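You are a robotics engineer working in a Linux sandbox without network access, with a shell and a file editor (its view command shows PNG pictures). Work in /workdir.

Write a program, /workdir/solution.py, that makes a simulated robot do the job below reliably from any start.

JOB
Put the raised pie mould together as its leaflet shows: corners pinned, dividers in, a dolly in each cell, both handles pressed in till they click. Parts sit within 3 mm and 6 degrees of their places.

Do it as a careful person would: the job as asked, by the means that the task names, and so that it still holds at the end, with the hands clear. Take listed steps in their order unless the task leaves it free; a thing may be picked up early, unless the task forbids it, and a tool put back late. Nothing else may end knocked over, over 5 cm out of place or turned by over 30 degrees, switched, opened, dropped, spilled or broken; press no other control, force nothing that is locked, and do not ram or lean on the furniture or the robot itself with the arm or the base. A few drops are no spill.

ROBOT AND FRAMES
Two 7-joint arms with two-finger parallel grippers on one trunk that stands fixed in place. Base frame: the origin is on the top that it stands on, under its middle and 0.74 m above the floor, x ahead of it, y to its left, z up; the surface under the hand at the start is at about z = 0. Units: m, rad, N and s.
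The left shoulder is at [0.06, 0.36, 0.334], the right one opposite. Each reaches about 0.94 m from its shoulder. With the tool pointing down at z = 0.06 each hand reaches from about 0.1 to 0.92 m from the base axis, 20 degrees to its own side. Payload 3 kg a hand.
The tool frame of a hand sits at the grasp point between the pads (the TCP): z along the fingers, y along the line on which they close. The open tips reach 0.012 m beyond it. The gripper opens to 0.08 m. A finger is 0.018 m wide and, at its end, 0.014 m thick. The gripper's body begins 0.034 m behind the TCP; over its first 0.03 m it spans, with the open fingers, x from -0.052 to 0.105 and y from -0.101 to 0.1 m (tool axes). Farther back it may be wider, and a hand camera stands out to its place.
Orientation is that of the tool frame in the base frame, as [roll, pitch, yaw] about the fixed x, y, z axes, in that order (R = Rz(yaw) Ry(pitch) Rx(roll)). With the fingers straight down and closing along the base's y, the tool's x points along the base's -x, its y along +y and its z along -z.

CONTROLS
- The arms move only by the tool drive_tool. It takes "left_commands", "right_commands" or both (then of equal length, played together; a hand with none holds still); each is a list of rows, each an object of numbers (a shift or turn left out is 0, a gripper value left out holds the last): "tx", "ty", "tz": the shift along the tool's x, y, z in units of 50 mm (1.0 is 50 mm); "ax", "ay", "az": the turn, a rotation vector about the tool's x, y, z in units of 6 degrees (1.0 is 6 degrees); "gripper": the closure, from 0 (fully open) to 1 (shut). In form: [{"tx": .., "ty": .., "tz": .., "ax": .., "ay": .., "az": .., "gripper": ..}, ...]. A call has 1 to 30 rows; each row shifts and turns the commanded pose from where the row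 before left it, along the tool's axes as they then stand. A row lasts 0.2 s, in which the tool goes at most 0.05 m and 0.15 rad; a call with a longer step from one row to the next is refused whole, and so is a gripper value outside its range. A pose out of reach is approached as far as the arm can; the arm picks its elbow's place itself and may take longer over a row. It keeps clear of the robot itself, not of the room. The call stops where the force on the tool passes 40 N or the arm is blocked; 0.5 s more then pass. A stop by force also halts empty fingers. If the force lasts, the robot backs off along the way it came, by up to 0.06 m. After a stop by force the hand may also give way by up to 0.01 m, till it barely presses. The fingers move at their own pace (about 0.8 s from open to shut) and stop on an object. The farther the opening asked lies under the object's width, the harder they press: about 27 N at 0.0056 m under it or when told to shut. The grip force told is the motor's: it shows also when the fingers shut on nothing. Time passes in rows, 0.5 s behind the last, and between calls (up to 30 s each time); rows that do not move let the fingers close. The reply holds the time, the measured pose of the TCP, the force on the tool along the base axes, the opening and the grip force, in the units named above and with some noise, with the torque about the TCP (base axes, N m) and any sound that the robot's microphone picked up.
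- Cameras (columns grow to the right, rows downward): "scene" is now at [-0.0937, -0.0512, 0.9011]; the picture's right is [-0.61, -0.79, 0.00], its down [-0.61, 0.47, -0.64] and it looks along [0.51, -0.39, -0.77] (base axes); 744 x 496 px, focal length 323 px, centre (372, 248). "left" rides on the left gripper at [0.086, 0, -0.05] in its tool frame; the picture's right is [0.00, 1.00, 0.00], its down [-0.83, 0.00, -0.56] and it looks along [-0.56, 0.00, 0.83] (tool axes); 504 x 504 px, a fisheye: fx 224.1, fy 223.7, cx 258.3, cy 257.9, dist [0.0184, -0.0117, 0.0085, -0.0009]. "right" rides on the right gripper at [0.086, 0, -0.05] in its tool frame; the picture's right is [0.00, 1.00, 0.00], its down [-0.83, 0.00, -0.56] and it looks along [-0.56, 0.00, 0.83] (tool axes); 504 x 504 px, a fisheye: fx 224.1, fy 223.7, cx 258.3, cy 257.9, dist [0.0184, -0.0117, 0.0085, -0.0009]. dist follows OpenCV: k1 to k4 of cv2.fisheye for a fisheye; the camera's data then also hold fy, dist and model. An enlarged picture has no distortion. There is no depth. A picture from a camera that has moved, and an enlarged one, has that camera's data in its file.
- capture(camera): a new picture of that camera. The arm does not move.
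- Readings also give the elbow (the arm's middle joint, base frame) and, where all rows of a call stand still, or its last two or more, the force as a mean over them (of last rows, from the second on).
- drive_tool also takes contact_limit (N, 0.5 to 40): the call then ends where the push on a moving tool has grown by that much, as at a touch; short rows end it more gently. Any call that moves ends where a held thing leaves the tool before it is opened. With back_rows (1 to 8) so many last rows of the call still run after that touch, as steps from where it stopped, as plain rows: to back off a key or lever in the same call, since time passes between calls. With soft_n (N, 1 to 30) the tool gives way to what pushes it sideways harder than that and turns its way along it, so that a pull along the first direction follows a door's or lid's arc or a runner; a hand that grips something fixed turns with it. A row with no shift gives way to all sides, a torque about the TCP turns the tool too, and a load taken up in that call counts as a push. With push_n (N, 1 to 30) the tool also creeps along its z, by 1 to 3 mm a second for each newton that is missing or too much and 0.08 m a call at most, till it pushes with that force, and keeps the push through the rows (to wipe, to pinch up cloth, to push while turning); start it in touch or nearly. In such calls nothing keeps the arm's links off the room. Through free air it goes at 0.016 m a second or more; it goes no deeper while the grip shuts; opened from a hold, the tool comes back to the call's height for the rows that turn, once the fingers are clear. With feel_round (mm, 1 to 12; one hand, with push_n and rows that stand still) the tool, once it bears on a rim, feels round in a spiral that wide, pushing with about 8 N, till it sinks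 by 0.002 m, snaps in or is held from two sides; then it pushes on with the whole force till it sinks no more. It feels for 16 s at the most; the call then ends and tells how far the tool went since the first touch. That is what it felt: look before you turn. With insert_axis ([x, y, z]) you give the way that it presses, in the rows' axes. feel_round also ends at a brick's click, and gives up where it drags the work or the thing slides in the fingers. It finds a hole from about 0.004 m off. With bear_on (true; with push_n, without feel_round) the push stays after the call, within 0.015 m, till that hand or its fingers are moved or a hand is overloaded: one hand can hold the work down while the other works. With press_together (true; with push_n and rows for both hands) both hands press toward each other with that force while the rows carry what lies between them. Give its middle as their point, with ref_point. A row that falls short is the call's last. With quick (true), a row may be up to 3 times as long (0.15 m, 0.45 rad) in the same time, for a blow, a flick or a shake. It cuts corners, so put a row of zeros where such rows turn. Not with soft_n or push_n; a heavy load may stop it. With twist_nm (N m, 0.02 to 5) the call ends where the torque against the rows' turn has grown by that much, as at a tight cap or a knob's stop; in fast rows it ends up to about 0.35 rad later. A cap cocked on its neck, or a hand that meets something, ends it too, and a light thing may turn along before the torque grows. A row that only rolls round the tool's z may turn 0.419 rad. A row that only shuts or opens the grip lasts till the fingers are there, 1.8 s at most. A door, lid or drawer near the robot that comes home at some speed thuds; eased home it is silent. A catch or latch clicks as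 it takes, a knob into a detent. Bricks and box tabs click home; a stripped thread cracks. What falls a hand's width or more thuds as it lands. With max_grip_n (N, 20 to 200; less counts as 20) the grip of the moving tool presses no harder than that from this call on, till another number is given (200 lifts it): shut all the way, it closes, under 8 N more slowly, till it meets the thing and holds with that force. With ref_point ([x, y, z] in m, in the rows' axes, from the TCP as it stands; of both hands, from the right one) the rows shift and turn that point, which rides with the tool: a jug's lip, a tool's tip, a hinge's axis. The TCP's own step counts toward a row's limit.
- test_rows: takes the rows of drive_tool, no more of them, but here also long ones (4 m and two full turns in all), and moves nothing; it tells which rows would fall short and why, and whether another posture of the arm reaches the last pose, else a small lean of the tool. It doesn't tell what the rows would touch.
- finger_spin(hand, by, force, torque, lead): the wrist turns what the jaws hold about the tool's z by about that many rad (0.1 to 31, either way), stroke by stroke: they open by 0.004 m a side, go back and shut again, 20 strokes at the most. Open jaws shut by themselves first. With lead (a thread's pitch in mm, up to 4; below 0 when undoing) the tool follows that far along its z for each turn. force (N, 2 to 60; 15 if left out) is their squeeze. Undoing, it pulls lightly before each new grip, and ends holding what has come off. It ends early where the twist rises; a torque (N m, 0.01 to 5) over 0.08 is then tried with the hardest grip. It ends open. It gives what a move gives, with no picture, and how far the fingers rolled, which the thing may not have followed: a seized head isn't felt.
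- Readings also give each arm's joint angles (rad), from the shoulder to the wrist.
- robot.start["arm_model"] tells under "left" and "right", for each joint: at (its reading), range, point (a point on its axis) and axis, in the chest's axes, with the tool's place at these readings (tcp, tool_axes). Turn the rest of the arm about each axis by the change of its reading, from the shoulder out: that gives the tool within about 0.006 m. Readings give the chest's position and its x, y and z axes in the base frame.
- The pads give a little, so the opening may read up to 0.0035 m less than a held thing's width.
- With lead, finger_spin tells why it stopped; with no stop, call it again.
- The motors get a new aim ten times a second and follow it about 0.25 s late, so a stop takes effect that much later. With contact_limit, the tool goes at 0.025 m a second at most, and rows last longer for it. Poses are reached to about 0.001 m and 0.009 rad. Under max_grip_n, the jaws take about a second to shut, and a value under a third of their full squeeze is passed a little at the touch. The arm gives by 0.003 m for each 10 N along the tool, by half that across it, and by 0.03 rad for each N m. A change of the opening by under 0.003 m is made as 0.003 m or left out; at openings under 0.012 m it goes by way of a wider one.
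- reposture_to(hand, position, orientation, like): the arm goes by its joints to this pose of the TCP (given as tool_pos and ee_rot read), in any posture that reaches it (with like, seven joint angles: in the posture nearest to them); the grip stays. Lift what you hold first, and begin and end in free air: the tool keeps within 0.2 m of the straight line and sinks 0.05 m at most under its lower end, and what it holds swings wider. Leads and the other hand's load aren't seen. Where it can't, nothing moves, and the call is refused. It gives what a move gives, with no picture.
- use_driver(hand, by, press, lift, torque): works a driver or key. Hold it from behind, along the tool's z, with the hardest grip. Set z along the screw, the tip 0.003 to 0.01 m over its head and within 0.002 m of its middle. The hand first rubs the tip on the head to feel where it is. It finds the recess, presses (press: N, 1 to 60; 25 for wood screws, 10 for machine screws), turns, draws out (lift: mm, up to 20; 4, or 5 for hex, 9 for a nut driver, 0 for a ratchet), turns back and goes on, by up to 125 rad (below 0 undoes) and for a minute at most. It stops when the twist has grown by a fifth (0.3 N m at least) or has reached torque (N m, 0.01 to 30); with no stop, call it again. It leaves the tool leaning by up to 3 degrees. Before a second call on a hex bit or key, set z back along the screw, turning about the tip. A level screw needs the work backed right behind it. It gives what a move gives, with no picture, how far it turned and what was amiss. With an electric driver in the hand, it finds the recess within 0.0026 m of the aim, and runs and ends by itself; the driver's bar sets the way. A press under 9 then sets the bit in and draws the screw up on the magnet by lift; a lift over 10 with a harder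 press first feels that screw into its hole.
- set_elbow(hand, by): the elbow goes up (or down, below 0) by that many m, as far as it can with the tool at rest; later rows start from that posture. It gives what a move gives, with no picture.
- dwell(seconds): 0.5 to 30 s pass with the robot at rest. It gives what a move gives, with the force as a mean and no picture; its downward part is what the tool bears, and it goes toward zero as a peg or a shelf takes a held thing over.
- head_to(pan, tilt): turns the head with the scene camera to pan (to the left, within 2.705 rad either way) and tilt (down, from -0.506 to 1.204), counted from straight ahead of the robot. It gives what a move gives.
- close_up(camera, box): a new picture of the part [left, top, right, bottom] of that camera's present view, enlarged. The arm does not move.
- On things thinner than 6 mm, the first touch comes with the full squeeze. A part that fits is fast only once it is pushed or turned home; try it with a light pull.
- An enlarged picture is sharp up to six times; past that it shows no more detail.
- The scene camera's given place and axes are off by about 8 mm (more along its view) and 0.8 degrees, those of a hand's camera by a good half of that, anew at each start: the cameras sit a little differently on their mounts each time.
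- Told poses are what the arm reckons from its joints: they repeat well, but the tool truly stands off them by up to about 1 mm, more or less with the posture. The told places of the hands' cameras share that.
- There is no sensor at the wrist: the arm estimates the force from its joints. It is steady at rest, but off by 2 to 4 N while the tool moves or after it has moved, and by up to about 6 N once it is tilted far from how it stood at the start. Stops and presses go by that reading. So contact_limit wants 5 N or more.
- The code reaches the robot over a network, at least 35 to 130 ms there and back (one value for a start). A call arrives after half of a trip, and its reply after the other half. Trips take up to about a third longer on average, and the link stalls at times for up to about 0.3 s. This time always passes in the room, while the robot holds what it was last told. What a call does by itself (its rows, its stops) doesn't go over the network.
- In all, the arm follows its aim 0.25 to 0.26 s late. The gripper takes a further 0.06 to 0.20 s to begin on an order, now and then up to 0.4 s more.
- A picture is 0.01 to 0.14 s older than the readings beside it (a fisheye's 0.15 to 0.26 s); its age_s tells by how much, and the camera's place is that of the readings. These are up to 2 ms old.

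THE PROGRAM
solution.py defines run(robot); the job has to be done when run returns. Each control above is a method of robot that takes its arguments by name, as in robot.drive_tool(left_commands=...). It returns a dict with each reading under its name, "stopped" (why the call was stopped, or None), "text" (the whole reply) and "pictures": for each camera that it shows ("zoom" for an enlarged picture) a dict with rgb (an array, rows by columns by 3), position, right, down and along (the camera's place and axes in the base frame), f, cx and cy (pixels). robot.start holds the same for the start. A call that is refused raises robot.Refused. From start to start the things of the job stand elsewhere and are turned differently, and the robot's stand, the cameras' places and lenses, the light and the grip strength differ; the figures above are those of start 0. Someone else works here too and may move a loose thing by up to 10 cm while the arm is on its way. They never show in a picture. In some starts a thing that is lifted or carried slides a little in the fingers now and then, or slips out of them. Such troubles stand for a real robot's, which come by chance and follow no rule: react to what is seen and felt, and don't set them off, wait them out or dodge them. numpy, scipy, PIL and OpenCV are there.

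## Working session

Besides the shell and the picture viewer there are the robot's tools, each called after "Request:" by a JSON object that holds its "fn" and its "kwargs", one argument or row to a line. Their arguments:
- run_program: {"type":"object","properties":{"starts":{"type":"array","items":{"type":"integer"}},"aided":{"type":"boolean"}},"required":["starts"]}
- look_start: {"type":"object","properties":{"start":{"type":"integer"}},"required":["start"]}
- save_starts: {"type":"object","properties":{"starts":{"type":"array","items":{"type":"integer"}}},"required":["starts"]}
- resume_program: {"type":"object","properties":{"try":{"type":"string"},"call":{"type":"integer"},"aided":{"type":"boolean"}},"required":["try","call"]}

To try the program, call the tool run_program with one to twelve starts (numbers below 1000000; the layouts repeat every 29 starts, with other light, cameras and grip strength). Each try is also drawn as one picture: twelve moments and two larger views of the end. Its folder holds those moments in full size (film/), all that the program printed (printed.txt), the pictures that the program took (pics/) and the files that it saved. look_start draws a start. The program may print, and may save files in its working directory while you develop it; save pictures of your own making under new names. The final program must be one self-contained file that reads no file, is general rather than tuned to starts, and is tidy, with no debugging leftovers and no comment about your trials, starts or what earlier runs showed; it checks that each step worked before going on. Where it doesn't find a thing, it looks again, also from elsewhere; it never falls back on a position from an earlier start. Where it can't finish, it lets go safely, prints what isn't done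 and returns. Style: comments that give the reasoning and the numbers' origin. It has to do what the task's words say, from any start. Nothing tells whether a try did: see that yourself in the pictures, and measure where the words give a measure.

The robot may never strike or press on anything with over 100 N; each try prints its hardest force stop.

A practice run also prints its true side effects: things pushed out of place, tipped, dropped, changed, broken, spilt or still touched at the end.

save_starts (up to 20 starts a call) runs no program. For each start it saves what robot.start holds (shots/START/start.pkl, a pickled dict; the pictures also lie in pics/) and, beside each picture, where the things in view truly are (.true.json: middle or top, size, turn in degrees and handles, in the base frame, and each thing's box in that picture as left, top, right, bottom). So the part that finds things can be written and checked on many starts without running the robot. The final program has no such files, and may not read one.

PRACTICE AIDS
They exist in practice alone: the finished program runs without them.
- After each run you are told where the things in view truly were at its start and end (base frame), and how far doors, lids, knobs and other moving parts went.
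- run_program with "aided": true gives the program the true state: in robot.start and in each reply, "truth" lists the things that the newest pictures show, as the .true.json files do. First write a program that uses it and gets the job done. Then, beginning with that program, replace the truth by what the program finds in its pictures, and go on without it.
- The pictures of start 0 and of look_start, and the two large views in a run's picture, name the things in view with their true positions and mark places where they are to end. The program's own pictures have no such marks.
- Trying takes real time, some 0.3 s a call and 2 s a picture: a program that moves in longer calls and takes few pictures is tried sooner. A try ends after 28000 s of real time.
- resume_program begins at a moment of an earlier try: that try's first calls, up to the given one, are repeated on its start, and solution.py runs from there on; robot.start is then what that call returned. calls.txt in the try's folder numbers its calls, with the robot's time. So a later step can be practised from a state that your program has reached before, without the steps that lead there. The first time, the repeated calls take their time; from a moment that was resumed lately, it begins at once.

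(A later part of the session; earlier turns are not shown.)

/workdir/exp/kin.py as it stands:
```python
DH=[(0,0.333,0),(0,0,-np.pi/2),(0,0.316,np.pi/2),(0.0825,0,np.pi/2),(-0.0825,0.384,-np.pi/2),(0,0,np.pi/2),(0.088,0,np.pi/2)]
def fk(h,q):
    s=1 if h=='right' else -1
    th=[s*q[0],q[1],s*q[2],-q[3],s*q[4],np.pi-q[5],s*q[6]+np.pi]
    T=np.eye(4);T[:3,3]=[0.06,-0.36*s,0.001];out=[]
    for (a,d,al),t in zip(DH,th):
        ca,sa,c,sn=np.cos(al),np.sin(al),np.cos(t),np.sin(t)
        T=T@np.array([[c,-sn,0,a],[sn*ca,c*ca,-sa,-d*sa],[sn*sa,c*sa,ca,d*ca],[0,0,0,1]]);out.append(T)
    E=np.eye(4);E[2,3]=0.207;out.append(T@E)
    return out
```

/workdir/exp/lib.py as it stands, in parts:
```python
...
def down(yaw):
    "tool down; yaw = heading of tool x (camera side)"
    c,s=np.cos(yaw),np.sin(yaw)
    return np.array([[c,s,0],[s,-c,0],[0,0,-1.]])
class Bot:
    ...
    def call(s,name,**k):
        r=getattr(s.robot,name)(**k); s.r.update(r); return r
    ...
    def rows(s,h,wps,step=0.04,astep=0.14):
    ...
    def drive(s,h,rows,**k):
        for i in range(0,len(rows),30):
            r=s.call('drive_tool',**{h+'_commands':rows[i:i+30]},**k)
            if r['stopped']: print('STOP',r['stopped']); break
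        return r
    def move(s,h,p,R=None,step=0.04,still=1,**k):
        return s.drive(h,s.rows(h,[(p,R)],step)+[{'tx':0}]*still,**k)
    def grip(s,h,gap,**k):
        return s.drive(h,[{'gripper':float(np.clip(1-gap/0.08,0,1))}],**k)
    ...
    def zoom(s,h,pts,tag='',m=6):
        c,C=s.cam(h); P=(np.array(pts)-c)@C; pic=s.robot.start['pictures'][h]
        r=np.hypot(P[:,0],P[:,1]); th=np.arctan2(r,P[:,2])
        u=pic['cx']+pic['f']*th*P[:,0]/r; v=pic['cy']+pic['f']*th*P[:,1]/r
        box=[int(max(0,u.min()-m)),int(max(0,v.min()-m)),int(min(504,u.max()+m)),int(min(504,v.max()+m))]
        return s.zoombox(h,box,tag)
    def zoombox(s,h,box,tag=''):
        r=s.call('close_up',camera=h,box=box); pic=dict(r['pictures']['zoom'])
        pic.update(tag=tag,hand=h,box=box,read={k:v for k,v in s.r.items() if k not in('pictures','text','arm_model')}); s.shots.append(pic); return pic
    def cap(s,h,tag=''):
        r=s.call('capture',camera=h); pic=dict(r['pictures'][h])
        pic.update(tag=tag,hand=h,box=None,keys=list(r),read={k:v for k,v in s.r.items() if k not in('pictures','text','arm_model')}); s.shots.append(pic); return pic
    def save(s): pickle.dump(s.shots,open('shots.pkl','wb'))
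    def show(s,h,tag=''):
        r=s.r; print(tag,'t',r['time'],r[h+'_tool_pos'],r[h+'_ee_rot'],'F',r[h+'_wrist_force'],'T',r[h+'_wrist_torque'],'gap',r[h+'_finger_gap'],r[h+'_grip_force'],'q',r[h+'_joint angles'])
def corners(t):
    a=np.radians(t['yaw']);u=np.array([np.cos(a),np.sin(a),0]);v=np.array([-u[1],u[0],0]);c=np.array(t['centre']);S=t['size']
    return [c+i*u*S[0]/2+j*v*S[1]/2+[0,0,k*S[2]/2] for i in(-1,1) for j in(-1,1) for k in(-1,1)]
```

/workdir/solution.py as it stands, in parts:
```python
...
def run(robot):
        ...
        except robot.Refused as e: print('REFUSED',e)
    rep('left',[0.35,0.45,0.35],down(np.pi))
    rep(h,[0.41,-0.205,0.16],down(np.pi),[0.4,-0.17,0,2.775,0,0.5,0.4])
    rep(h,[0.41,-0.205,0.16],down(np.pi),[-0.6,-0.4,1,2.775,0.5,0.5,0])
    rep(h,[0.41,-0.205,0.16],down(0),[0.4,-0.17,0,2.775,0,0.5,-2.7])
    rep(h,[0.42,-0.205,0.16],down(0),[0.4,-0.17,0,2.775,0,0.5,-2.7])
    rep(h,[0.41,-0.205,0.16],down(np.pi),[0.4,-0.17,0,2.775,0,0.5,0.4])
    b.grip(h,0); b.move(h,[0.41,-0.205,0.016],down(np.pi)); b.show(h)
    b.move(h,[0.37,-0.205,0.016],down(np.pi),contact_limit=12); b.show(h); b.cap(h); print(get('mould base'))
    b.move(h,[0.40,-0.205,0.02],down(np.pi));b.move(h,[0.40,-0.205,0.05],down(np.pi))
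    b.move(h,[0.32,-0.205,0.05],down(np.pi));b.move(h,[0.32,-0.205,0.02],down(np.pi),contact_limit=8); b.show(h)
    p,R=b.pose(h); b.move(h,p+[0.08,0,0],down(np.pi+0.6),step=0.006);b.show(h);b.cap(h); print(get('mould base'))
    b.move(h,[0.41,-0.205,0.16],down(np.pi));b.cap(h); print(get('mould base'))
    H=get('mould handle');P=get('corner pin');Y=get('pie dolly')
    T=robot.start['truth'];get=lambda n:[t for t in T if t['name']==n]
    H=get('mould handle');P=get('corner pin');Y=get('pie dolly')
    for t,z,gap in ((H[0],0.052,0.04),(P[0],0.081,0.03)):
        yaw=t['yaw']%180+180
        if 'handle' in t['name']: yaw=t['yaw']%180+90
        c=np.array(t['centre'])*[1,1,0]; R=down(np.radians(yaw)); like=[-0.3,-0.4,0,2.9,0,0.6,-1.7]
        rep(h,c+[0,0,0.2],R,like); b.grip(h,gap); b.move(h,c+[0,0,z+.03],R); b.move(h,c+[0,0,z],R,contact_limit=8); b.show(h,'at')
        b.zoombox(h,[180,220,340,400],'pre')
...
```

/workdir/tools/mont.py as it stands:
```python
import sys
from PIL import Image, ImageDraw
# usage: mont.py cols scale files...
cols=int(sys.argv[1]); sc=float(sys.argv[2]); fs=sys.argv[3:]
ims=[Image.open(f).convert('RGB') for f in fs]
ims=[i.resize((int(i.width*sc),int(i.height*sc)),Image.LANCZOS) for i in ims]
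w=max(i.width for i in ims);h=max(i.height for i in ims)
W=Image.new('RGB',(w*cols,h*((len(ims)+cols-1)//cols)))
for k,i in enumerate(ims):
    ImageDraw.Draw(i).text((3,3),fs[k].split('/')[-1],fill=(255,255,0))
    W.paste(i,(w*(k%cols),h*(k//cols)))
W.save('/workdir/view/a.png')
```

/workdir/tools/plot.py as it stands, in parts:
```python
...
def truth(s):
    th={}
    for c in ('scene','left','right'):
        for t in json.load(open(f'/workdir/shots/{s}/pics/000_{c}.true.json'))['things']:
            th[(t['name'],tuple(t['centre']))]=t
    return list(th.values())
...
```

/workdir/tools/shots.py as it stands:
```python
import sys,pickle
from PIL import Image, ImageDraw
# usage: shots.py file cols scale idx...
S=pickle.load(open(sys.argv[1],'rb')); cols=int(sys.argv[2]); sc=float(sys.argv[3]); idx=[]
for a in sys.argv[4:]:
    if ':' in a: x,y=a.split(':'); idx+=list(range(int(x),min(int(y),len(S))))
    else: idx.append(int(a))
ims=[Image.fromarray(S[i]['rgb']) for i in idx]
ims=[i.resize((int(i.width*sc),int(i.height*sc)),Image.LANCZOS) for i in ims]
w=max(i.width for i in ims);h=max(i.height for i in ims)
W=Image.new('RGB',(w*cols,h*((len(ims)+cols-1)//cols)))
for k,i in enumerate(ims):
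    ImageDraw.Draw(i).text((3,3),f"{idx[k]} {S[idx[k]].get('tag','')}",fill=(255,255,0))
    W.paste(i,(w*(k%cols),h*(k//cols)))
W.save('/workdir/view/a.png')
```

View /workdir/view/a.png

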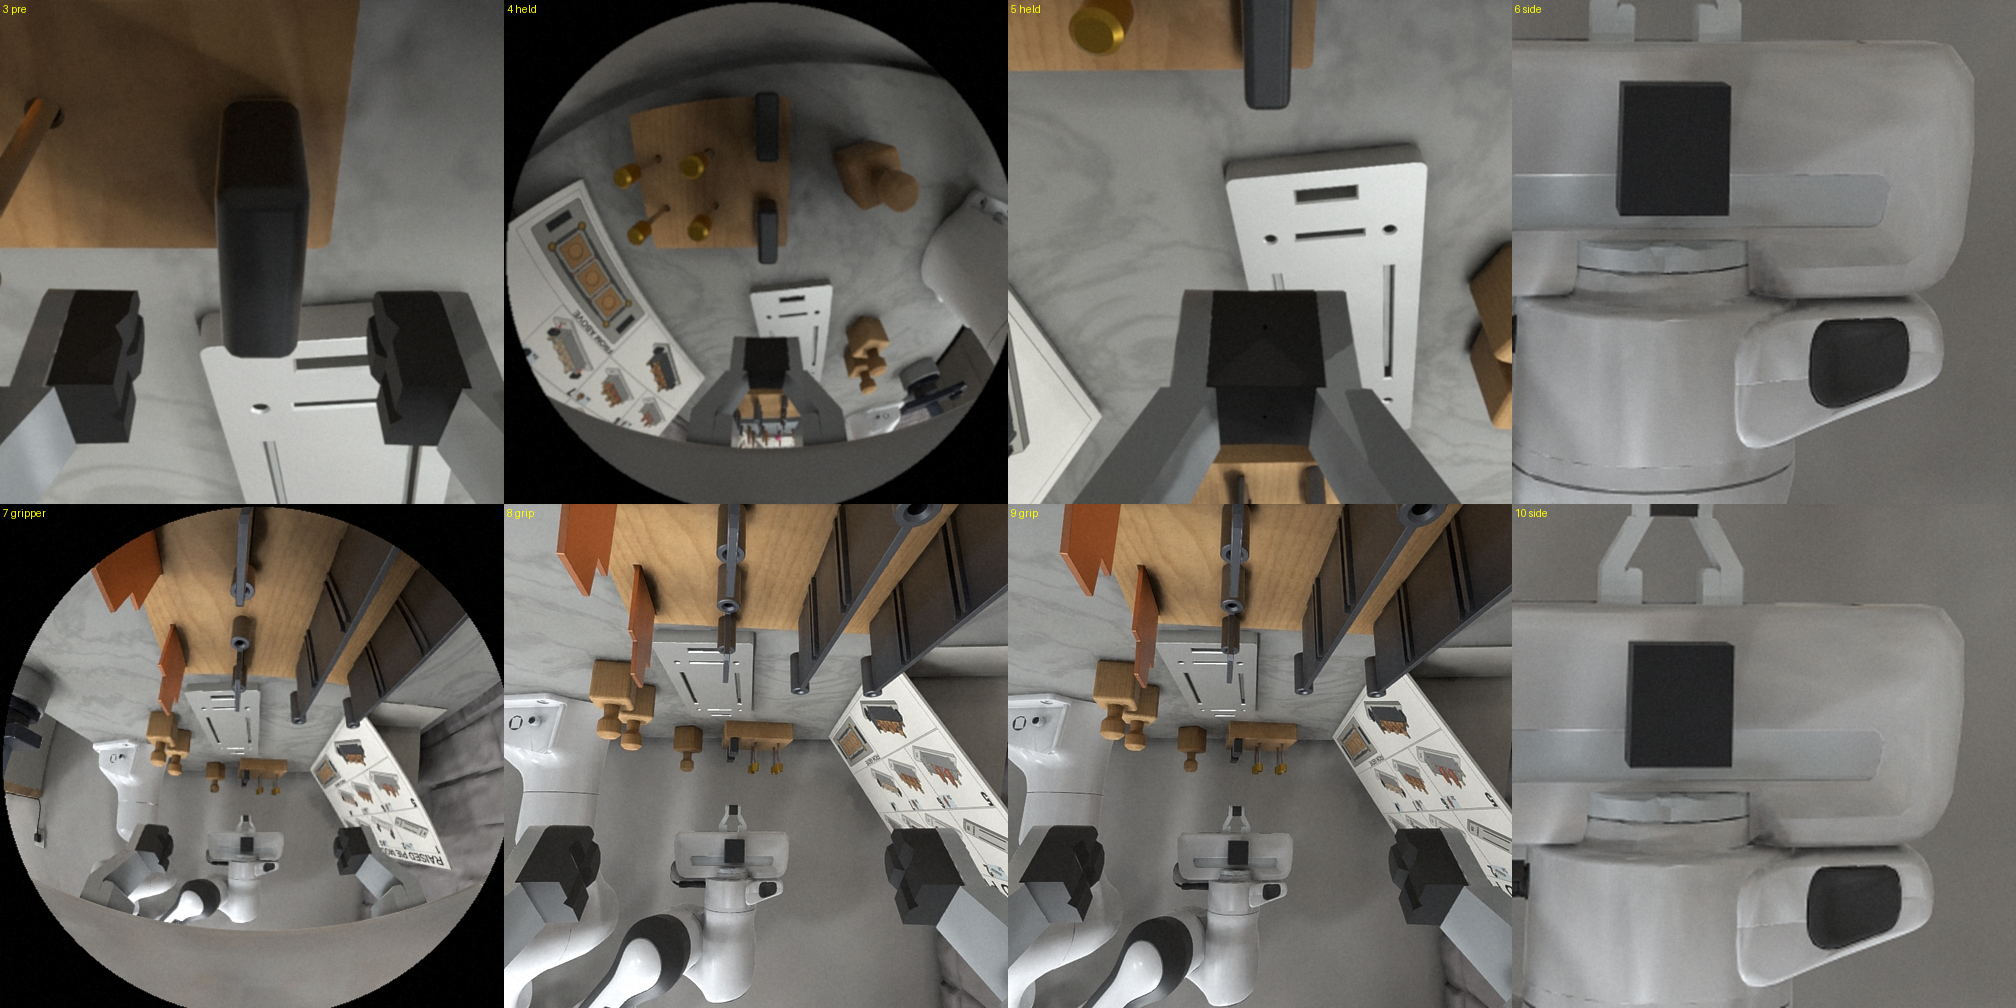

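```bash
cd /workdir; ls -la --time-style=full-iso runs/*/solution.py runs/*/printed.txt | cut -c30-
python3 - <<'E'
exec(open('/workdir/exp/lib.py').read());exec(open('/workdir/exp/kin.py').read())
def jac(h,q):
    T=fk(h,q);s=1 if h=='right' else -1;sg=[s,1,s,-1,s,-1,s];p=T[-1][:3,3]
    return T[-1],np.array([np.r_[np.cross(T[i][:3,2],p-T[i][:3,3]),T[i][:3,2]]*sg[i] for i in range(7)]).T
def sim(h,q0,q1):
    q=np.array(q0,float);A=fk(h,q0)[-1];B=fk(h,q1)[-1];w=Rot.from_matrix(B[:3,:3]@A[:3,:3].T).as_rotvec()
    for t in np.linspace(0,1,60)[1:]:
        p=A[:3,3]*(1-t)+B[:3,3]*t;R=Rot.from_rotvec(w*t).as_matrix()@A[:3,:3]
        for k in range(3):
            T,J=jac(h,q);q+=np.linalg.pinv(J)@np.r_[p-T[:3,3],Rot.from_matrix(R@T[:3,:3].T).as_rotvec()]
    return q
import re
for f in('004','005'):
    L=[l for l in open(f'/workdir/runs/{f}_start5/printed.txt') if ' q [' in l][1:13]
    Q=[eval(l.split(' q ')[1]) for l in L]
    for a,b in zip(Q,Q[1:]): print(np.array(b),sim('right',a,b)-b)
for a,b in (([0.038, 0.665, 0.799, 2.168, -0.822, 0.642, -0.07],[-0.227, 0.407, 1.136, 2.19, -0.506, 0.84, -0.272]),([0.065, 0.377, 0.846, 2.55, -0.721, 0.433, 0.047],[-0.133, -0.278, 1.192, 2.567, 0.398, 0.723, -0.761]),([0.358, -0.157, 0.063, 2.777, 0.014, 0.525, 0.41],[0.38, 0.358, 0.017, 2.721, -0.073, 0.059, 0.471])): print(np.array(b),sim('right',a,b)-b)
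E
```

```text
 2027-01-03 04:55:14.390864783 +0000 runs/003_start4/printed.txt
 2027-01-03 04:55:11.180001727 +0000 runs/003_start4/solution.py
 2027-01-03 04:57:02.752796250 +0000 runs/004_start5/printed.txt
 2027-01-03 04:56:27.397162262 +0000 runs/004_start5/solution.py
 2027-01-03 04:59:53.184180132 +0000 runs/005_start5/printed.txt
 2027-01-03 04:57:38.313541205 +0000 runs/005_start5/solution.py
 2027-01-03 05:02:30.344703612 +0000 runs/006_start5/printed.txt
 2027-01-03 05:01:39.205685754 +0000 runs/006_start5/solution.py
[ 0.017  0.058  0.527  2.721 -0.082  0.374  0.62 ] [ 0.0062 -0.0002 -0.0059  0.      0.0011 -0.     -0.0008]
[-0.103 -0.063  0.394  2.875  0.079  0.328  0.216] [-0.0035 -0.0001  0.0037 -0.      0.0008  0.     -0.0005]
[ 0.063 -0.014  0.497  2.766  0.007  0.384 -0.227] [-0.0102 -0.0001  0.0103 -0.      0.0004  0.     -0.0003]
[ 0.269 -0.178  0.492  2.857  0.195  0.449 -0.998] [-0.0031 -0.0003  0.0035 -0.0001  0.0015  0.0001 -0.0011]
[ 0.377 -0.168  0.372  2.857  0.143  0.447 -1.74 ] [-0.0094 -0.0006  0.0104 -0.0001  0.0042  0.0003 -0.0029]
[ 0.466 -0.269  0.269  2.964  0.175  0.44  -2.482] [ 0.0371  0.0022 -0.045   0.0008 -0.0281 -0.0018  0.0191]
[ 0.218 -0.401  0.557  2.82   0.319  0.695 -1.086] [ 0.0032  0.0007 -0.0036  0.0001 -0.0024 -0.0005  0.0017]
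[-0.164 -0.234  0.806  2.864  0.374  0.468  0.291] [-0.0331 -0.0077  0.0385 -0.0016  0.0243  0.0043 -0.0169]
[-0.525 -0.291  0.983  2.864  0.532  0.501  1.361] [ 0.0334  0.012  -0.0399  0.0026 -0.0301 -0.0077  0.021 ]
[-0.525 -0.291  0.983  2.864  0.532  0.501  1.36 ] [ 0.0002  0.0001 -0.0002  0.     -0.0002 -0.      0.0001]
[-0.525 -0.291  0.983  2.864  0.532  0.501  1.36 ] [-0.  0.  0.  0.  0. -0.  0.]
[-0.346 -0.218 -0.042  2.965 -0.023  0.394 -0.365] [-0.0034  0.      0.0041  0.      0.0023 -0.     -0.0016]
[-0.546 -0.169  0.211  2.911  0.101  0.398  1.138] [-0.0099 -0.0003  0.0112 -0.0001  0.0049  0.0002 -0.0034]
[ 0.188 -0.216  0.421  2.904  0.199  0.447  0.422] [-0.0084 -0.0008  0.0097 -0.0002  0.005   0.0004 -0.0035]
[-0.04  -0.485  0.857  3.033  0.716  0.557  1.689] [ 0.1289  0.0474 -0.1702  0.0146 -0.1458 -0.0478  0.0973]
[-0.093  0.386  0.958  2.121 -0.415  0.841  1.119] [ 0.0041 -0.0023 -0.0045  0.0003  0.0036 -0.001  -0.0024]
[-0.038  0.278  0.955  2.471 -0.447  0.553  1.29 ] [-0.0211  0.0091  0.0195 -0.0015 -0.0182  0.0045  0.0127]
[-0.447  0.487  1.234  2.416 -0.752  0.695 -0.209] [ 0.0075 -0.0109 -0.0075  0.0016  0.014  -0.0071 -0.0092]
[-0.417  0.799  1.271  2.211 -1.007  0.949 -1.478] [ 0.0004 -0.0011 -0.0006  0.0001  0.001  -0.0009 -0.0005]
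[-0.119  0.555  0.915  2.426 -0.923  0.55   0.058] [-0.057   0.0462  0.0541 -0.0084 -0.0651  0.0413  0.0395]
[-0.119  0.555  0.915  2.426 -0.923  0.55   0.058] [ 0.  0. -0.  0.  0. -0. -0.]
[-0.731  0.361  1.63   2.459 -0.527  0.78  -0.199] [ 0.0021  0.0086 -0.0019 -0.001  -0.0108  0.0041  0.0077]
[-0.227  0.407  1.136  2.19  -0.506  0.84  -0.272] [ 0.0004 -0.0003 -0.0004  0.      0.0005 -0.0002 -0.0003]
[-0.133 -0.278  1.192  2.567  0.398  0.723 -0.761] [-0.809   0.5612  0.7494 -0.0003 -0.7999  0.001   0.5833]
[ 0.38   0.358  0.017  2.721 -0.073  0.059  0.471] [ 0.0028 -0.     -0.0012  0.0001  0.0069 -0.0001 -0.0052]
```

```bash
cd /workdir; cat > exp/kin.py <<'E'
DH=[(0,0.333,0),(0,0,-1),(0,0.316,1),(0.0825,0,1),(-0.0825,0.384,-1),(0,0,1),(0.088,0,1)]
LO=np.array([-2.862,-1.727,-2.862,0.105,-2.862,-0.575,-3.647]);HI=np.array([2.862,1.727,2.862,3.036,2.862,3.124,2.076])
OFF=np.array([0,0,0,0,0,np.pi,np.pi])
def sgn(h):
    s=1 if h=='right' else -1
    return np.array([s,1,s,-1,s,-1,s])
def link(i,t):
    a,d,sa=DH[i];ca=1-abs(sa);c,s=np.cos(t),np.sin(t);T=np.zeros(np.shape(t)+(4,4))
    T[...,0,0]=c;T[...,0,1]=-s;T[...,0,3]=a;T[...,1,0]=s*ca;T[...,1,1]=c*ca;T[...,1,2]=-sa;T[...,1,3]=-d*sa
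    T[...,2,0]=s*sa;T[...,2,1]=c*sa;T[...,2,2]=ca;T[...,2,3]=d*ca;T[...,3,3]=1
    return T
def fk(h,q):
    th=np.asarray(q)*sgn(h)+OFF
    T=np.eye(4);T[:3,3]=[0.06,-0.36*sgn(h)[0],0.001];out=[]
    for i in range(7): T=T@link(i,th[...,i]);out.append(T)
    E=np.eye(4);E[2,3]=0.207;out.append(T@E)
    return out
def ik(h,p,R,n=115):
    sg=sgn(h);S=np.array([0.06,-0.36*sg[0],0.334])
    t7=np.tile(np.linspace(LO[6],HI[6],n)*sg[6]+np.pi,4);b5=np.repeat([0,0,1,1],n);b2=np.repeat([1,-1,1,-1],n)
    R6=R@link(6,t7)[:,:3,:3].transpose(0,2,1)
    v=np.einsum('nij,ni->nj',R6,S-(p-0.207*R[:,2]-0.088*R6[:,:,0]))
    l1,l2=np.hypot(0.316,0.0825),np.hypot(0.384,0.0825)
    with np.errstate(invalid='ignore'):
        t4=np.arccos((l1*l1+l2*l2-(v*v).sum(1))/(2*l1*l2))-np.pi-np.arctan2(.0825,.316)-np.arctan2(.0825,.384)
        a=-0.0825*np.cos(t4)-0.316*np.sin(t4)+0.0825;b=0.0825*np.sin(t4)-0.316*np.cos(t4)-0.384
        t5=np.arcsin(v[:,2]/a)
    t5=np.where(b5,np.pi-t5,t5);t6=np.arctan2(b,a*np.cos(t5))-np.arctan2(v[:,1],v[:,0])
    R3=R6@(link(3,t4)@link(4,t5)@link(5,t6))[:,:3,:3].transpose(0,2,1)
    t2=b2*np.arccos(np.clip(R3[:,2,2],-1,1));t1=np.arctan2(b2*R3[:,1,2],b2*R3[:,0,2]);t3=np.arctan2(b2*R3[:,2,1],-b2*R3[:,2,0])
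    q=(np.stack([t1,t2,t3,t4,t5,t6,t7],1)-OFF)*sg;mid=(LO+HI)/2;q=(q-mid+np.pi)%(2*np.pi)-np.pi+mid
    return q[np.all((q>LO)&(q<HI),1)]
E
python3 - <<'E'
exec(open('/workdir/exp/lib.py').read());exec(open('/workdir/exp/kin.py').read())
for h,p in(('right',[0.4,-0.3,0.1]),('left',[0.4,-0.1,0.1]),('right',[0.26,-0.36,0.07]),('right',[0.26,-0.36,0.15])):
    q=ik(h,np.array(p),down(0.3 if p[0]<.3 else 3));T=fk(h,q);print(len(q),abs(T[-1][:,:3,3]-p).max())
    if p[0]<.3: print(np.c_[q,T[3][:,:3,3]][abs(q[:,0])<1.6][::3].round(2))
E
cat > exp/e4.py <<'E'
def run(robot):
    b=Bot(robot); T=robot.start['truth']; h='right'
    get=lambda n:[t for t in T if t['name']==n]
    def rep(h,p,R,like=None):
        p=np.array(p,float);Q=ik(h,p,R,400)
        if not len(Q): print('no ik',p);return
        q=Q[np.argmin(abs(Q[:,2])+abs(Q[:,4])*.3 if like is None else np.linalg.norm(Q-like,axis=1))]
        try:
            t=b.r['time']; r=b.call('reposture_to',hand=h,position=[float(x) for x in p],orientation=[float(x) for x in Rot.from_matrix(R).as_euler('xyz')],like=[float(x) for x in q]); b.show(h,'rep %s %.1f dq %.3f'%(r['stopped'],r['time']-t,abs(b.q(h)-q).max()))
        except robot.Refused as e: print('REFUSED',e,q)
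    lean=lambda a:Rot.from_rotvec([0,a,0]).as_matrix()
    B=get('mould base')[0]; c=np.array(B['centre'])
    for h in('left','right'):
        for yaw,dx,dy,z in ((180,0.06,0.04,0.16),(180,0.06,-0.04,0.12),(270,0.0,0.03,0.16),(90,0.0,-0.03,0.16),(340 if h=='right' else 20,-0.03,0,0.14)):
            rep(h,c*[1,1,0]+[dx,dy,z],down(np.radians(yaw))); b.drive(h,[{'tx':0}])
            b.cap(h,'fish')
            for e in(-1,1):
                a=np.radians(B['yaw'])
                pic=b.zoom(h,corners(dict(centre=c+e*0.095*np.array([np.cos(a),np.sin(a),0]),size=[0.085,0.1,0.014],yaw=B['yaw'])),'baseend',2)
        for g in(0.08,0.04,0):
            b.grip(h,g);b.drive(h,[{'tx':0}]);b.cap(h,'fingers');b.zoombox(h,[int(178-g*1200),300,int(338+g*1200),440],'fingers')
        b.grip(h,0.08)
        if h=='left': rep('left',[0.4,0.25,0.3],down(np.pi/2))
    X=np.array([0.36,-0.1,0.22])
    H=get('mould handle');P=get('corner pin');Y=get('pie dolly')
    for t,z,gap,le in ((H[0],0.056,0.07,0.35),(P[3],0.083,0.03,0)):
        yaw=t['yaw']%90+90
        if yaw<135: yaw+=90
        c=np.array(t['centre'])*[1,1,0]; R=down(np.radians(yaw))@lean(le)
        rep(h,c+[0,0,0.2],R); b.grip(h,gap); b.move(h,c+[0,0,z+.03],R); b.move(h,c+[0,0,z],R,contact_limit=8); b.show(h,'at')
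        b.zoombox(h,[180,220,340,400],'pre')
        b.grip(h,0); b.show(h,'shut'); b.move(h,c+[0,0,z+.04],R,step=0.01); b.move(h,c+[0,0,0.2],R); b.show(h,'up')
        rep(h,X,down(np.pi)@lean(le))
        b.cap(h,'held'); b.zoombox(h,[180,220,340,400],'held')
        for yw in (np.pi,1.5*np.pi):
            rep(h,X,down(yw)@lean(le))
            rep('left',[0.36,0.07,0.19],down(np.pi/2)@lean(-0.7))
            b.zoom('left',corners(dict(centre=[0.36,-0.1,0.22-z+t['centre'][2]],size=[max(t['size'][:2]),0.02,t['size'][2]],yaw=0)),'side',8)
            rep('left',[0.36,0.15,0.22],down(np.pi/2)@lean(-0.7))
        rep(h,c+[0,0,0.2],R); b.move(h,c+[0,0,z+.035],R); b.move(h,c+[0,0,z-0.002],R,contact_limit=8); b.show(h,'back'); b.grip(h,gap); b.move(h,c+[0,0,0.2],R)
    rep('left',[0.36,0.15,0.33],down(np.pi/2)@lean(-0.97))
    for yw in (0.5,1,1.5,2):
        rep(h,X,down(yw*np.pi)); b.zoombox('left',[170,170,346,346],'grip')
    rep('left',[0.4,0.35,0.3],down(np.pi/2))
    r=b.call('head_to',pan=-0.3,tilt=1.0)
    rep(h,[0.4,-0.3,0.3],down(np.pi)); b.zoombox(h,[0,0,504,504],'leaf');rep(h,[0.42,-0.46,0.3],down(np.pi)); b.zoombox(h,[0,0,504,504],'leaf')
    # flipped wrist
    rep(h,[0.38,-0.25,0.25],down(np.pi*1.5))
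    rep(h,[0.26,-0.30,0.14],down(np.pi*2),[0.6,-0.3,-0.3,2.9,2.5,-0.4,0.5])
    b.move(h,[0.26,-0.30,0.11]);b.show(h);b.move(h,[0.26,-0.30,0.16]);b.show(h);b.move(h,[0.26,-0.30,0.14]);b.show(h)
    b.move(h,[0.22,-0.32,0.14]);b.show(h);b.cap('scene')
    for d in ([-0.03,0,0],[-0.05,0,0],[-0.02,0,-0.09]): print(d,b.call('test_rows',right_commands=b.rows(h,[(np.array([0.22,-0.32,0.14])+d,None)],0.01))['text'])
    rep(h,[0.38,-0.25,0.25],down(np.pi*1.5))
    b.save()
E
cat exp/lib.py exp/kin.py exp/e4.py > solution.py
```

```text
107 1.0824674490095276e-15
50 4.996003610813204e-16
108 4.440892098500626e-16
[[ 1.19  0.46 -1.5   3.03 -1.73 -0.46 -1.99  0.19 -0.26  0.61]
 [ 1.11  0.31 -1.45  2.99 -1.91 -0.33 -1.84  0.18 -0.3   0.63]
 [ 1.03  0.25 -1.35  2.95 -2.06 -0.28 -1.69  0.18 -0.32  0.64]
 [ 0.94  0.22 -1.24  2.92 -2.19 -0.25 -1.54  0.18 -0.33  0.64]
 [ 0.84  0.19 -1.12  2.89 -2.31 -0.24 -1.39  0.18 -0.34  0.64]
 [ 0.73  0.18 -0.98  2.87 -2.43 -0.23 -1.24  0.18 -0.34  0.64]
 [ 0.62  0.17 -0.83  2.84 -2.55 -0.22 -1.09  0.18 -0.35  0.64]
 [ 0.51  0.16 -0.68  2.82 -2.67 -0.22 -0.94  0.18 -0.35  0.64]
 [ 0.39  0.15 -0.53  2.81 -2.78 -0.22 -0.79  0.18 -0.35  0.64]
 [-0.34  0.15  0.45  2.8   2.83 -0.21  0.12  0.19 -0.37  0.64]
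 [-0.45  0.15  0.61  2.82  2.72 -0.22  0.27  0.18 -0.37  0.64]
 [-0.57  0.16  0.77  2.83  2.6  -0.22  0.42  0.18 -0.37  0.64]
 [-0.68  0.17  0.92  2.86  2.49 -0.23  0.57  0.18 -0.37  0.64]
 [-0.79  0.19  1.06  2.88  2.37 -0.23  0.72  0.18 -0.38  0.64]
 [-0.89  0.21  1.19  2.91  2.24 -0.25  0.87  0.18 -0.39  0.64]
 [-0.99  0.23  1.31  2.94  2.12 -0.26  1.02  0.18 -0.39  0.64]
 [-1.08  0.28  1.41  2.97  1.98 -0.3   1.17  0.18 -0.41  0.63]
 [-1.16  0.37  1.48  3.01  1.82 -0.38  1.32  0.18 -0.44  0.63]]
36 4.440892098500626e-16
[[-1.24 -0.37  1.01  2.86 -2.54 -0.57 -1.09  0.1  -0.27  0.64]
 [-1.13 -0.3   0.94  2.84 -2.66 -0.53 -0.94  0.1  -0.29  0.65]
 [-0.98 -0.24  0.83  2.82 -2.77 -0.51 -0.79  0.1  -0.31  0.65]
 [ 0.89 -0.22 -0.76  2.82  2.83 -0.5   0.12  0.1  -0.4   0.66]
 [ 1.06 -0.27 -0.89  2.83  2.71 -0.52  0.27  0.1  -0.42  0.65]
 [ 1.19 -0.33 -0.98  2.85  2.59 -0.55  0.42  0.1  -0.44  0.65]]
```

Request:
{"fn": "run_program", "kwargs": {
  "starts": [22],
  "aided": true
}}

```text
start 22: the program ran to its end; ended at 165 s after 151 calls; force stops 6, the hardest at 56 N; side effects: none; picture: runs/007_start22/film.png
truly, at the start (base frame, m): mould base middle [0.363, -0.169, 0.007], turned -75.0 degrees; long mould wall middle [0.397, 0.105, 0.044], turned -90.0 degrees; short mould wall middle [0.337, 0.161, 0.044], turned -90.0 degrees; copper divider middle [0.277, 0.16, 0.048], turned -90.0 degrees; long mould wall middle [0.457, 0.105, 0.044], turned -90.0 degrees; short mould wall middle [0.338, 0.049, 0.044], turned -90.0 degrees; copper divider middle [0.278, 0.048, 0.048], turned -90.0 degrees; corner pin middle [0.422, -0.459, 0.048], turned -99.0 degrees; corner pin middle [0.414, -0.502, 0.048], turned -99.0 degrees; corner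 pin middle [0.468, -0.466, 0.048], turned -99.0 degrees; corner pin middle [0.46, -0.509, 0.048], turned -99.0 degrees; pie dolly middle [0.205, -0.196, 0.045], turned -113.0 degrees; pie dolly middle [0.211, -0.287, 0.045], turned -121.0 degrees; pie dolly middle [0.184, -0.493, 0.045], turned 52.0 degrees; mould handle middle [0.381, -0.433, 0.043], turned -9.0 degrees; mould handle middle [0.367, -0.514, 0.043], turned -9.0 degrees
truly, at the end (base frame, m): mould base middle [0.363, -0.169, 0.007], turned -75.0 degrees; long mould wall middle [0.397, 0.105, 0.044], turned -90.0 degrees; short mould wall middle [0.337, 0.161, 0.044], turned -90.0 degrees; copper divider middle [0.277, 0.16, 0.048], turned -90.0 degrees; long mould wall middle [0.457, 0.105, 0.044], turned -90.0 degrees; short mould wall middle [0.338, 0.049, 0.044], turned -90.0 degrees; copper divider middle [0.278, 0.048, 0.048], turned -90.0 degrees; corner pin middle [0.422, -0.46, 0.047], turned -99.0 degrees; corner pin middle [0.414, -0.502, 0.048], turned -99.0 degrees; corner pin middle [0.468, -0.466, 0.048], turned -99.0 degrees; corner pin middle [0.46, -0.509, 0.048], turned -99.0 degrees; pie dolly middle [0.205, -0.196, 0.045], turned -113.0 degrees; pie dolly middle [0.211, -0.287, 0.045], turned -121.0 degrees; pie dolly middle [0.184, -0.493, 0.045], turned 52.0 degrees; mould handle middle [0.398, -0.435, 0.04], turned -50.0 degrees; mould handle middle [0.367, -0.514, 0.043], turned -9.0 degrees
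T [-0.03, -0.1, -0.02] gap 0.03 0.0 q [0.717, -0.276, -0.003, 2.695, 0.0, 0.723, -2.431]
rep None 2.5 dq 0.012 t 141.3 [0.4001, 0.3502, 0.2994] [3.142, -0.002, 1.573] F [-0.3, 0.4, 0.9] T [-0.07, -0.01, -0.02] gap 0.08 0.1 q [0.047, -0.623, -0.017, 2.751, -0.014, 1.016, -1.529]
rep None 4.3 dq 0.013 t 146.7 [0.3995, -0.2997, 0.3] [3.14, -0.001, 3.142] F [-0.1, 0.3, -0.1] T [-0.12, 0.06, -0.05] gap 0.03 0.0 q [0.15, -0.606, 0.024, 2.737, 0.019, 1.012, 0.161]
rep None 1.6 dq 0.014 t 148.3 [0.4196, -0.4608, 0.2996] [3.138, -0.001, -3.14] F [-0.6, 1.2, -0.6] T [-0.01, 0.08, -0.08] gap 0.03 0.2 q [-0.271, -0.501, -0.003, 2.658, 0.002, 0.986, -0.278]
rep None 2.2 dq 0.004 t 150.5 [0.38, -0.25, 0.2497] [-3.138, 0.002, -1.569] F [-0.8, -1.1, -1.0] T [0.3, -0.21, -0.12] gap 0.03 0.0 q [0.339, -0.546, -0.009, 2.834, -0.005, 0.85, -1.237]
rep None 4.6 dq 0.052 t 155.1 [0.2599, -0.2999, 0.1399] [-3.138, -0.005, -0.003] F [0.3, -1.4, 1.2] T [0.18, 0.04, -0.05] gap 0.03 0.1 q [1.251, -0.157, -0.859, 2.791, 2.875, -0.461, 0.642]
 t 156.4 [0.2603, -0.3, 0.1097] [-3.138, -0.005, 0.0] F [-1.5, -1.3, 1.0] T [0.25, -0.25, 0.1] gap 0.03 0.0 q [1.981, -0.099, -1.59, 2.791, 2.859, -0.356, 0.656]
 t 157.9 [0.26, -0.2999, 0.1604] [3.141, -0.001, 0.0] F [-2.5, 0.0, -0.9] T [0.04, -0.38, -0.15] gap 0.03 0.1 q [1.379, -0.293, -0.913, 2.801, 2.702, -0.569, 0.864]
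 t 158.9 [0.2598, -0.3001, 0.1405] [3.141, 0.001, 0.0] F [-0.6, 0.1, 0.0] T [0.09, -0.02, -0.08] gap 0.03 0.1 q [1.457, -0.208, -1.021, 2.8, 2.754, -0.483, 0.794]
 t 159.8 [0.2297, -0.3146, 0.1394] [3.141, -0.001, 0.0] F [-1.6, -0.1, -0.2] T [0.21, -0.26, 0.03] gap 0.03 0.2 q [1.292, -0.305, -0.822, 2.92, 2.649, -0.483, 0.937]
[-0.03, 0, 0] right hand would fall short: row 5 (row 5: the arm would meet the robot's body; short by 0.007 m and 0.0 rad; another posture of the arm reaches the last pose)
[-0.05, 0, 0] right hand would fall short: row 4, 5, 6 (row 4: the arm would meet the robot's body; short by 0.01 m and 0.0 rad; no clear posture reaches the last pose from here)
[-0.02, 0, -0.09] right hand would fall short: row 4, 5, 6, 7, 8, 9, 10 (row 4: the arm would meet the robot's body; short by 0.007 m and 0.0 rad; no clear posture reaches the last pose from here; it does with the tool turned by [0.0, 0.262, 0.0] rad about the base axes)
rep None 4.8 dq 0.012 t 164.6 [0.3798, -0.25, 0.2499] [3.14, -0.002, -1.569] F [-2.0, 1.0, 0.0] T [-0.17, -0.27, -0.02] gap 0.03 0.0 q [0.347, -0.545, -0.016, 2.831, -0.012, 0.855, -1.232]
```

```bash
cd /workdir; head -48 runs/007_start22/printed.txt | sed 's/F \[.*\] gap/gap/; s/; the commanded.*//; s/\] \[[^]]*\]/]/' | cut -c1-190;  python3 -c "
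import pickle
S=pickle.load(open('runs/007_start22/shots.pkl','rb'));print([(i,s['tag']) for i,s in enumerate(S) if i>40])"; python3 tools/shots.py runs/007_start22/shots.pkl 4 1 42 44 45 46 49 50 52 53 54 55 56 57
```

```text
rep None 1.4 dq 0.019 t 1.4 [0.423, -0.1294, 0.1602] gap 0.08 0.0 q [0.923, 0.401, 0.009, 1.993, -0.009, 0.745, 0.939]
rep None 1.5 dq 0.031 t 3.7 [0.4227, -0.2095, 0.12] gap 0.08 0.0 q [0.981, 0.644, 0.026, 1.703, -0.023, 0.798, 1.018]
rep None 7.3 dq 0.020 t 11.8 [0.3631, -0.1388, 0.1605] gap 0.08 0.0 q [0.852, 0.344, 0.176, 2.093, -0.091, 0.712, -3.623]
rep None 5.3 dq 0.011 t 17.9 [0.3629, -0.1989, 0.1598] gap 0.08 0.2 q [1.052, 0.469, 0.024, 1.881, -0.012, 0.791, -0.489]
rep None 2.7 dq 0.050 t 21.4 [0.3325, -0.1694, 0.1407] gap 0.08 0.0 q [1.042, 0.403, 0.054, 2.054, -0.033, 0.679, -1.676]
rep None 2.4 dq 0.007 t 32.5 [0.4001, 0.2507, 0.3002] gap 0.08 0.0 q [0.332, -0.564, -0.019, 2.707, -0.014, 0.995, -1.25]
rep None 2.4 dq 0.076 t 34.9 [0.4226, -0.1284, 0.1596] gap 0.08 0.1 q [0.565, -0.03, 0.003, 2.627, -0.007, 0.548, 0.572]
rep None 2.2 dq 0.734 t 37.9 [0.4234, -0.2097, 0.1201] gap 0.08 0.1 q [0.473, -0.002, -0.08, 2.751, -0.007, 0.394, 0.396]
rep None 2.9 dq 0.017 t 41.6 [0.3629, -0.1389, 0.1598] gap 0.08 0.2 q [0.663, -0.176, -0.035, 2.8, -0.01, 0.522, -0.934]
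rep None 5.0 dq 0.064 t 47.4 [0.3626, -0.1987, 0.1602] gap 0.08 0.0 q [0.44, -0.276, 0.058, 2.902, 0.026, 0.513, 2.039]
rep None 6.8 dq 0.035 t 55.0 [0.3334, -0.1692, 0.14] gap 0.08 0.1 q [0.634, -0.229, -0.03, 2.936, -0.017, 0.433, -2.171]
rep None 3.7 dq 0.028 t 67.4 [0.381, -0.4329, 0.1996] gap 0.08 0.0 q [-0.204, -0.243, -0.009, 2.67, -0.026, 1.065, -0.04]
at t 71.8 [0.3811, -0.4327, 0.0554] gap 0.07 0.1 q [-0.202, 0.182, -0.014, 2.7, -0.026, 0.606, -0.037]
shut t 73.5 [0.3813, -0.4328, 0.0558] gap 0.048 29.6 q [-0.204, 0.182, -0.014, 2.7, -0.024, 0.607, -0.038]
up t 76.7 [0.3806, -0.4329, 0.2001] gap 0.048 29.1 q [-0.197, -0.244, -0.016, 2.67, -0.03, 1.066, -0.035]
rep None 2.1 dq 0.018 t 78.8 [0.36, -0.0996, 0.2205] gap 0.048 29.1 q [0.559, -0.126, 0.077, 2.491, 0.239, 1.075, 0.483]
rep None 0.9 dq 0.018 t 79.7 [0.3599, -0.0996, 0.22] gap 0.048 28.7 q [0.559, -0.126, 0.077, 2.492, 0.241, 1.073, 0.485]
rep None 2.8 dq 0.010 t 82.5 [0.3599, 0.0698, 0.1902] gap 0.08 0.1 q [0.593, -0.185, 0.113, 2.758, 1.456, 0.534, -2.161]
rep None 1.3 dq 0.023 t 83.8 [0.3597, 0.1501, 0.2204] gap 0.08 0.1 q [0.452, -0.426, 0.002, 2.899, 1.161, 0.684, -2.066]
rep None 2.2 dq 0.025 t 86.0 [0.3599, -0.0997, 0.22] gap 0.048 29.4 q [0.764, -0.14, 0.044, 2.513, -0.271, 1.044, -0.595]
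rep None 1.2 dq 0.012 t 87.2 [0.3596, 0.0697, 0.1898] gap 0.08 0.1 q [0.599, -0.187, 0.11, 2.759, 1.461, 0.532, -2.168]
rep None 1.3 dq 0.027 t 88.5 [0.3597, 0.1501, 0.2199] gap 0.08 0.0 q [0.456, -0.424, -0.002, 2.899, 1.161, 0.682, -2.066]
rep None 2.4 dq 0.019 t 90.9 [0.3806, -0.433, 0.2003] gap 0.048 28.9 q [-0.215, -0.246, 0.0, 2.672, -0.023, 1.065, -0.04]
STOP stopped in row 1 (right hand): the force on the tool changed by as much as was asked
back t 94.3 [0.3808, -0.4328, 0.0639] gap 0.048 28.5 q [-0.211, 0.154, -0.005, 2.702, -0.035, 0.637, -0.028]
rep stopped (right hand): the force on the tool passed its limit at 56 N (the readings are from after the stop)
STOP stopped in row 2 (right hand): the force on the tool passed its limit at 40 N (the readings are from after the stop)
STOP stopped in row 1 (right hand): the force on the tool changed by as much as was asked
at t 102.0 [0.4545, -0.4984, 0.176] gap 0.03 0.0 q [-0.363, -0.093, 0.026, 2.634, -0.003, 0.637, -0.175]
shut t 103.3 [0.4544, -0.4983, 0.1762] gap 0.0 22.2 q [-0.363, -0.091, 0.026, 2.63, -0.005, 0.646, -0.173]
STOP stopped in row 4 (right hand): the force on the tool passed its limit at 40 N (the readings are from after the stop)
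STOP stopped in row 3 (right hand): the force on the tool passed its limit at 40 N (the readings are from after the stop)
up t 105.9 [0.4579, -0.4977, 0.1867] gap 0.0 0.1 q [-0.349, -0.117, 0.012, 2.628, 0.03, 0.654, -0.223]
rep None 2.5 dq 0.011 t 108.4 [0.3598, -0.0998, 0.2202] gap 0.0 0.0 q [0.723, -0.276, -0.009, 2.693, -0.005, 0.726, 0.717]
rep None 1.0 dq 0.011 t 109.4 [0.3602, -0.1, 0.2202] gap 0.0 0.1 q [0.723, -0.276, -0.009, 2.693, -0.003, 0.726, 0.714]
rep None 1.2 dq 0.015 t 110.6 [0.3603, 0.0697, 0.19] gap 0.08 0.1 q [0.602, -0.185, 0.105, 2.758, 1.459, 0.532, -2.166]
rep None 1.3 dq 0.032 t 111.9 [0.3599, 0.1503, 0.2198] gap 0.08 0.2 q [0.461, -0.424, -0.007, 2.899, 1.161, 0.681, -2.066]
rep None 2.9 dq 0.017 t 114.8 [0.3599, -0.0998, 0.2199] gap 0.0 0.1 q [0.752, -0.274, -0.038, 2.693, -0.017, 0.726, -0.843]
rep None 1.2 dq 0.020 t 116.0 [0.36, 0.0698, 0.1901] gap 0.08 0.1 q [0.607, -0.183, 0.101, 2.758, 1.459, 0.531, -2.166]
rep None 1.3 dq 0.035 t 117.3 [0.3604, 0.15, 0.2198] gap 0.08 0.1 q [0.464, -0.422, -0.01, 2.897, 1.159, 0.679, -2.066]
rep None 2.6 dq 0.047 t 119.9 [0.4626, -0.5001, 0.1979] gap 0.0 0.0 q [-0.36, -0.138, 0.031, 2.621, -0.04, 0.658, -0.178]
STOP stopped in row 2 (right hand): the force on the tool passed its limit at 55 N (the readings are from after the stop)
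STOP stopped in row 1 (right hand): the force on the tool changed by as much as was asked
back t 122.9 [0.4634, -0.5028, 0.1778] gap 0.0 0.0 q [-0.37, -0.093, 0.044, 2.646, -0.133, 0.564, -0.077]
STOP stopped in row 2 (right hand): the force on the tool passed its limit at 42 N (the readings are from after the stop)
rep None 1.3 dq 0.013 t 126.4 [0.3602, 0.1498, 0.3299] gap 0.08 0.0 q [0.276, -0.675, -0.005, 2.864, 1.171, 1.031, -1.995]
rep None 3.8 dq 0.007 t 130.2 [0.3596, -0.1002, 0.2201] gap 0.03 0.0 q [0.082, -0.342, 0.66, 2.684, 0.307, 0.757, 2.056]
rep None 2.7 dq 0.011 t 132.9 [0.36, -0.0997, 0.2198] gap 0.03 0.1 q [0.723, -0.278, -0.009, 2.697, -0.002, 0.717, 0.712]
[(41, 'fingers'), (42, 'pre'), (43, 'held'), (44, 'held'), (45, 'side'), (46, 'side'), (47, 'pre'), (48, 'held'), (49, 'held'), (50, 'side'), (51, 'side'), (52, 'grip'), (53, 'grip'), (54, 'grip'), (55, 'grip'), (56, 'leaf'), (57, 'leaf'), (58, '')]
```

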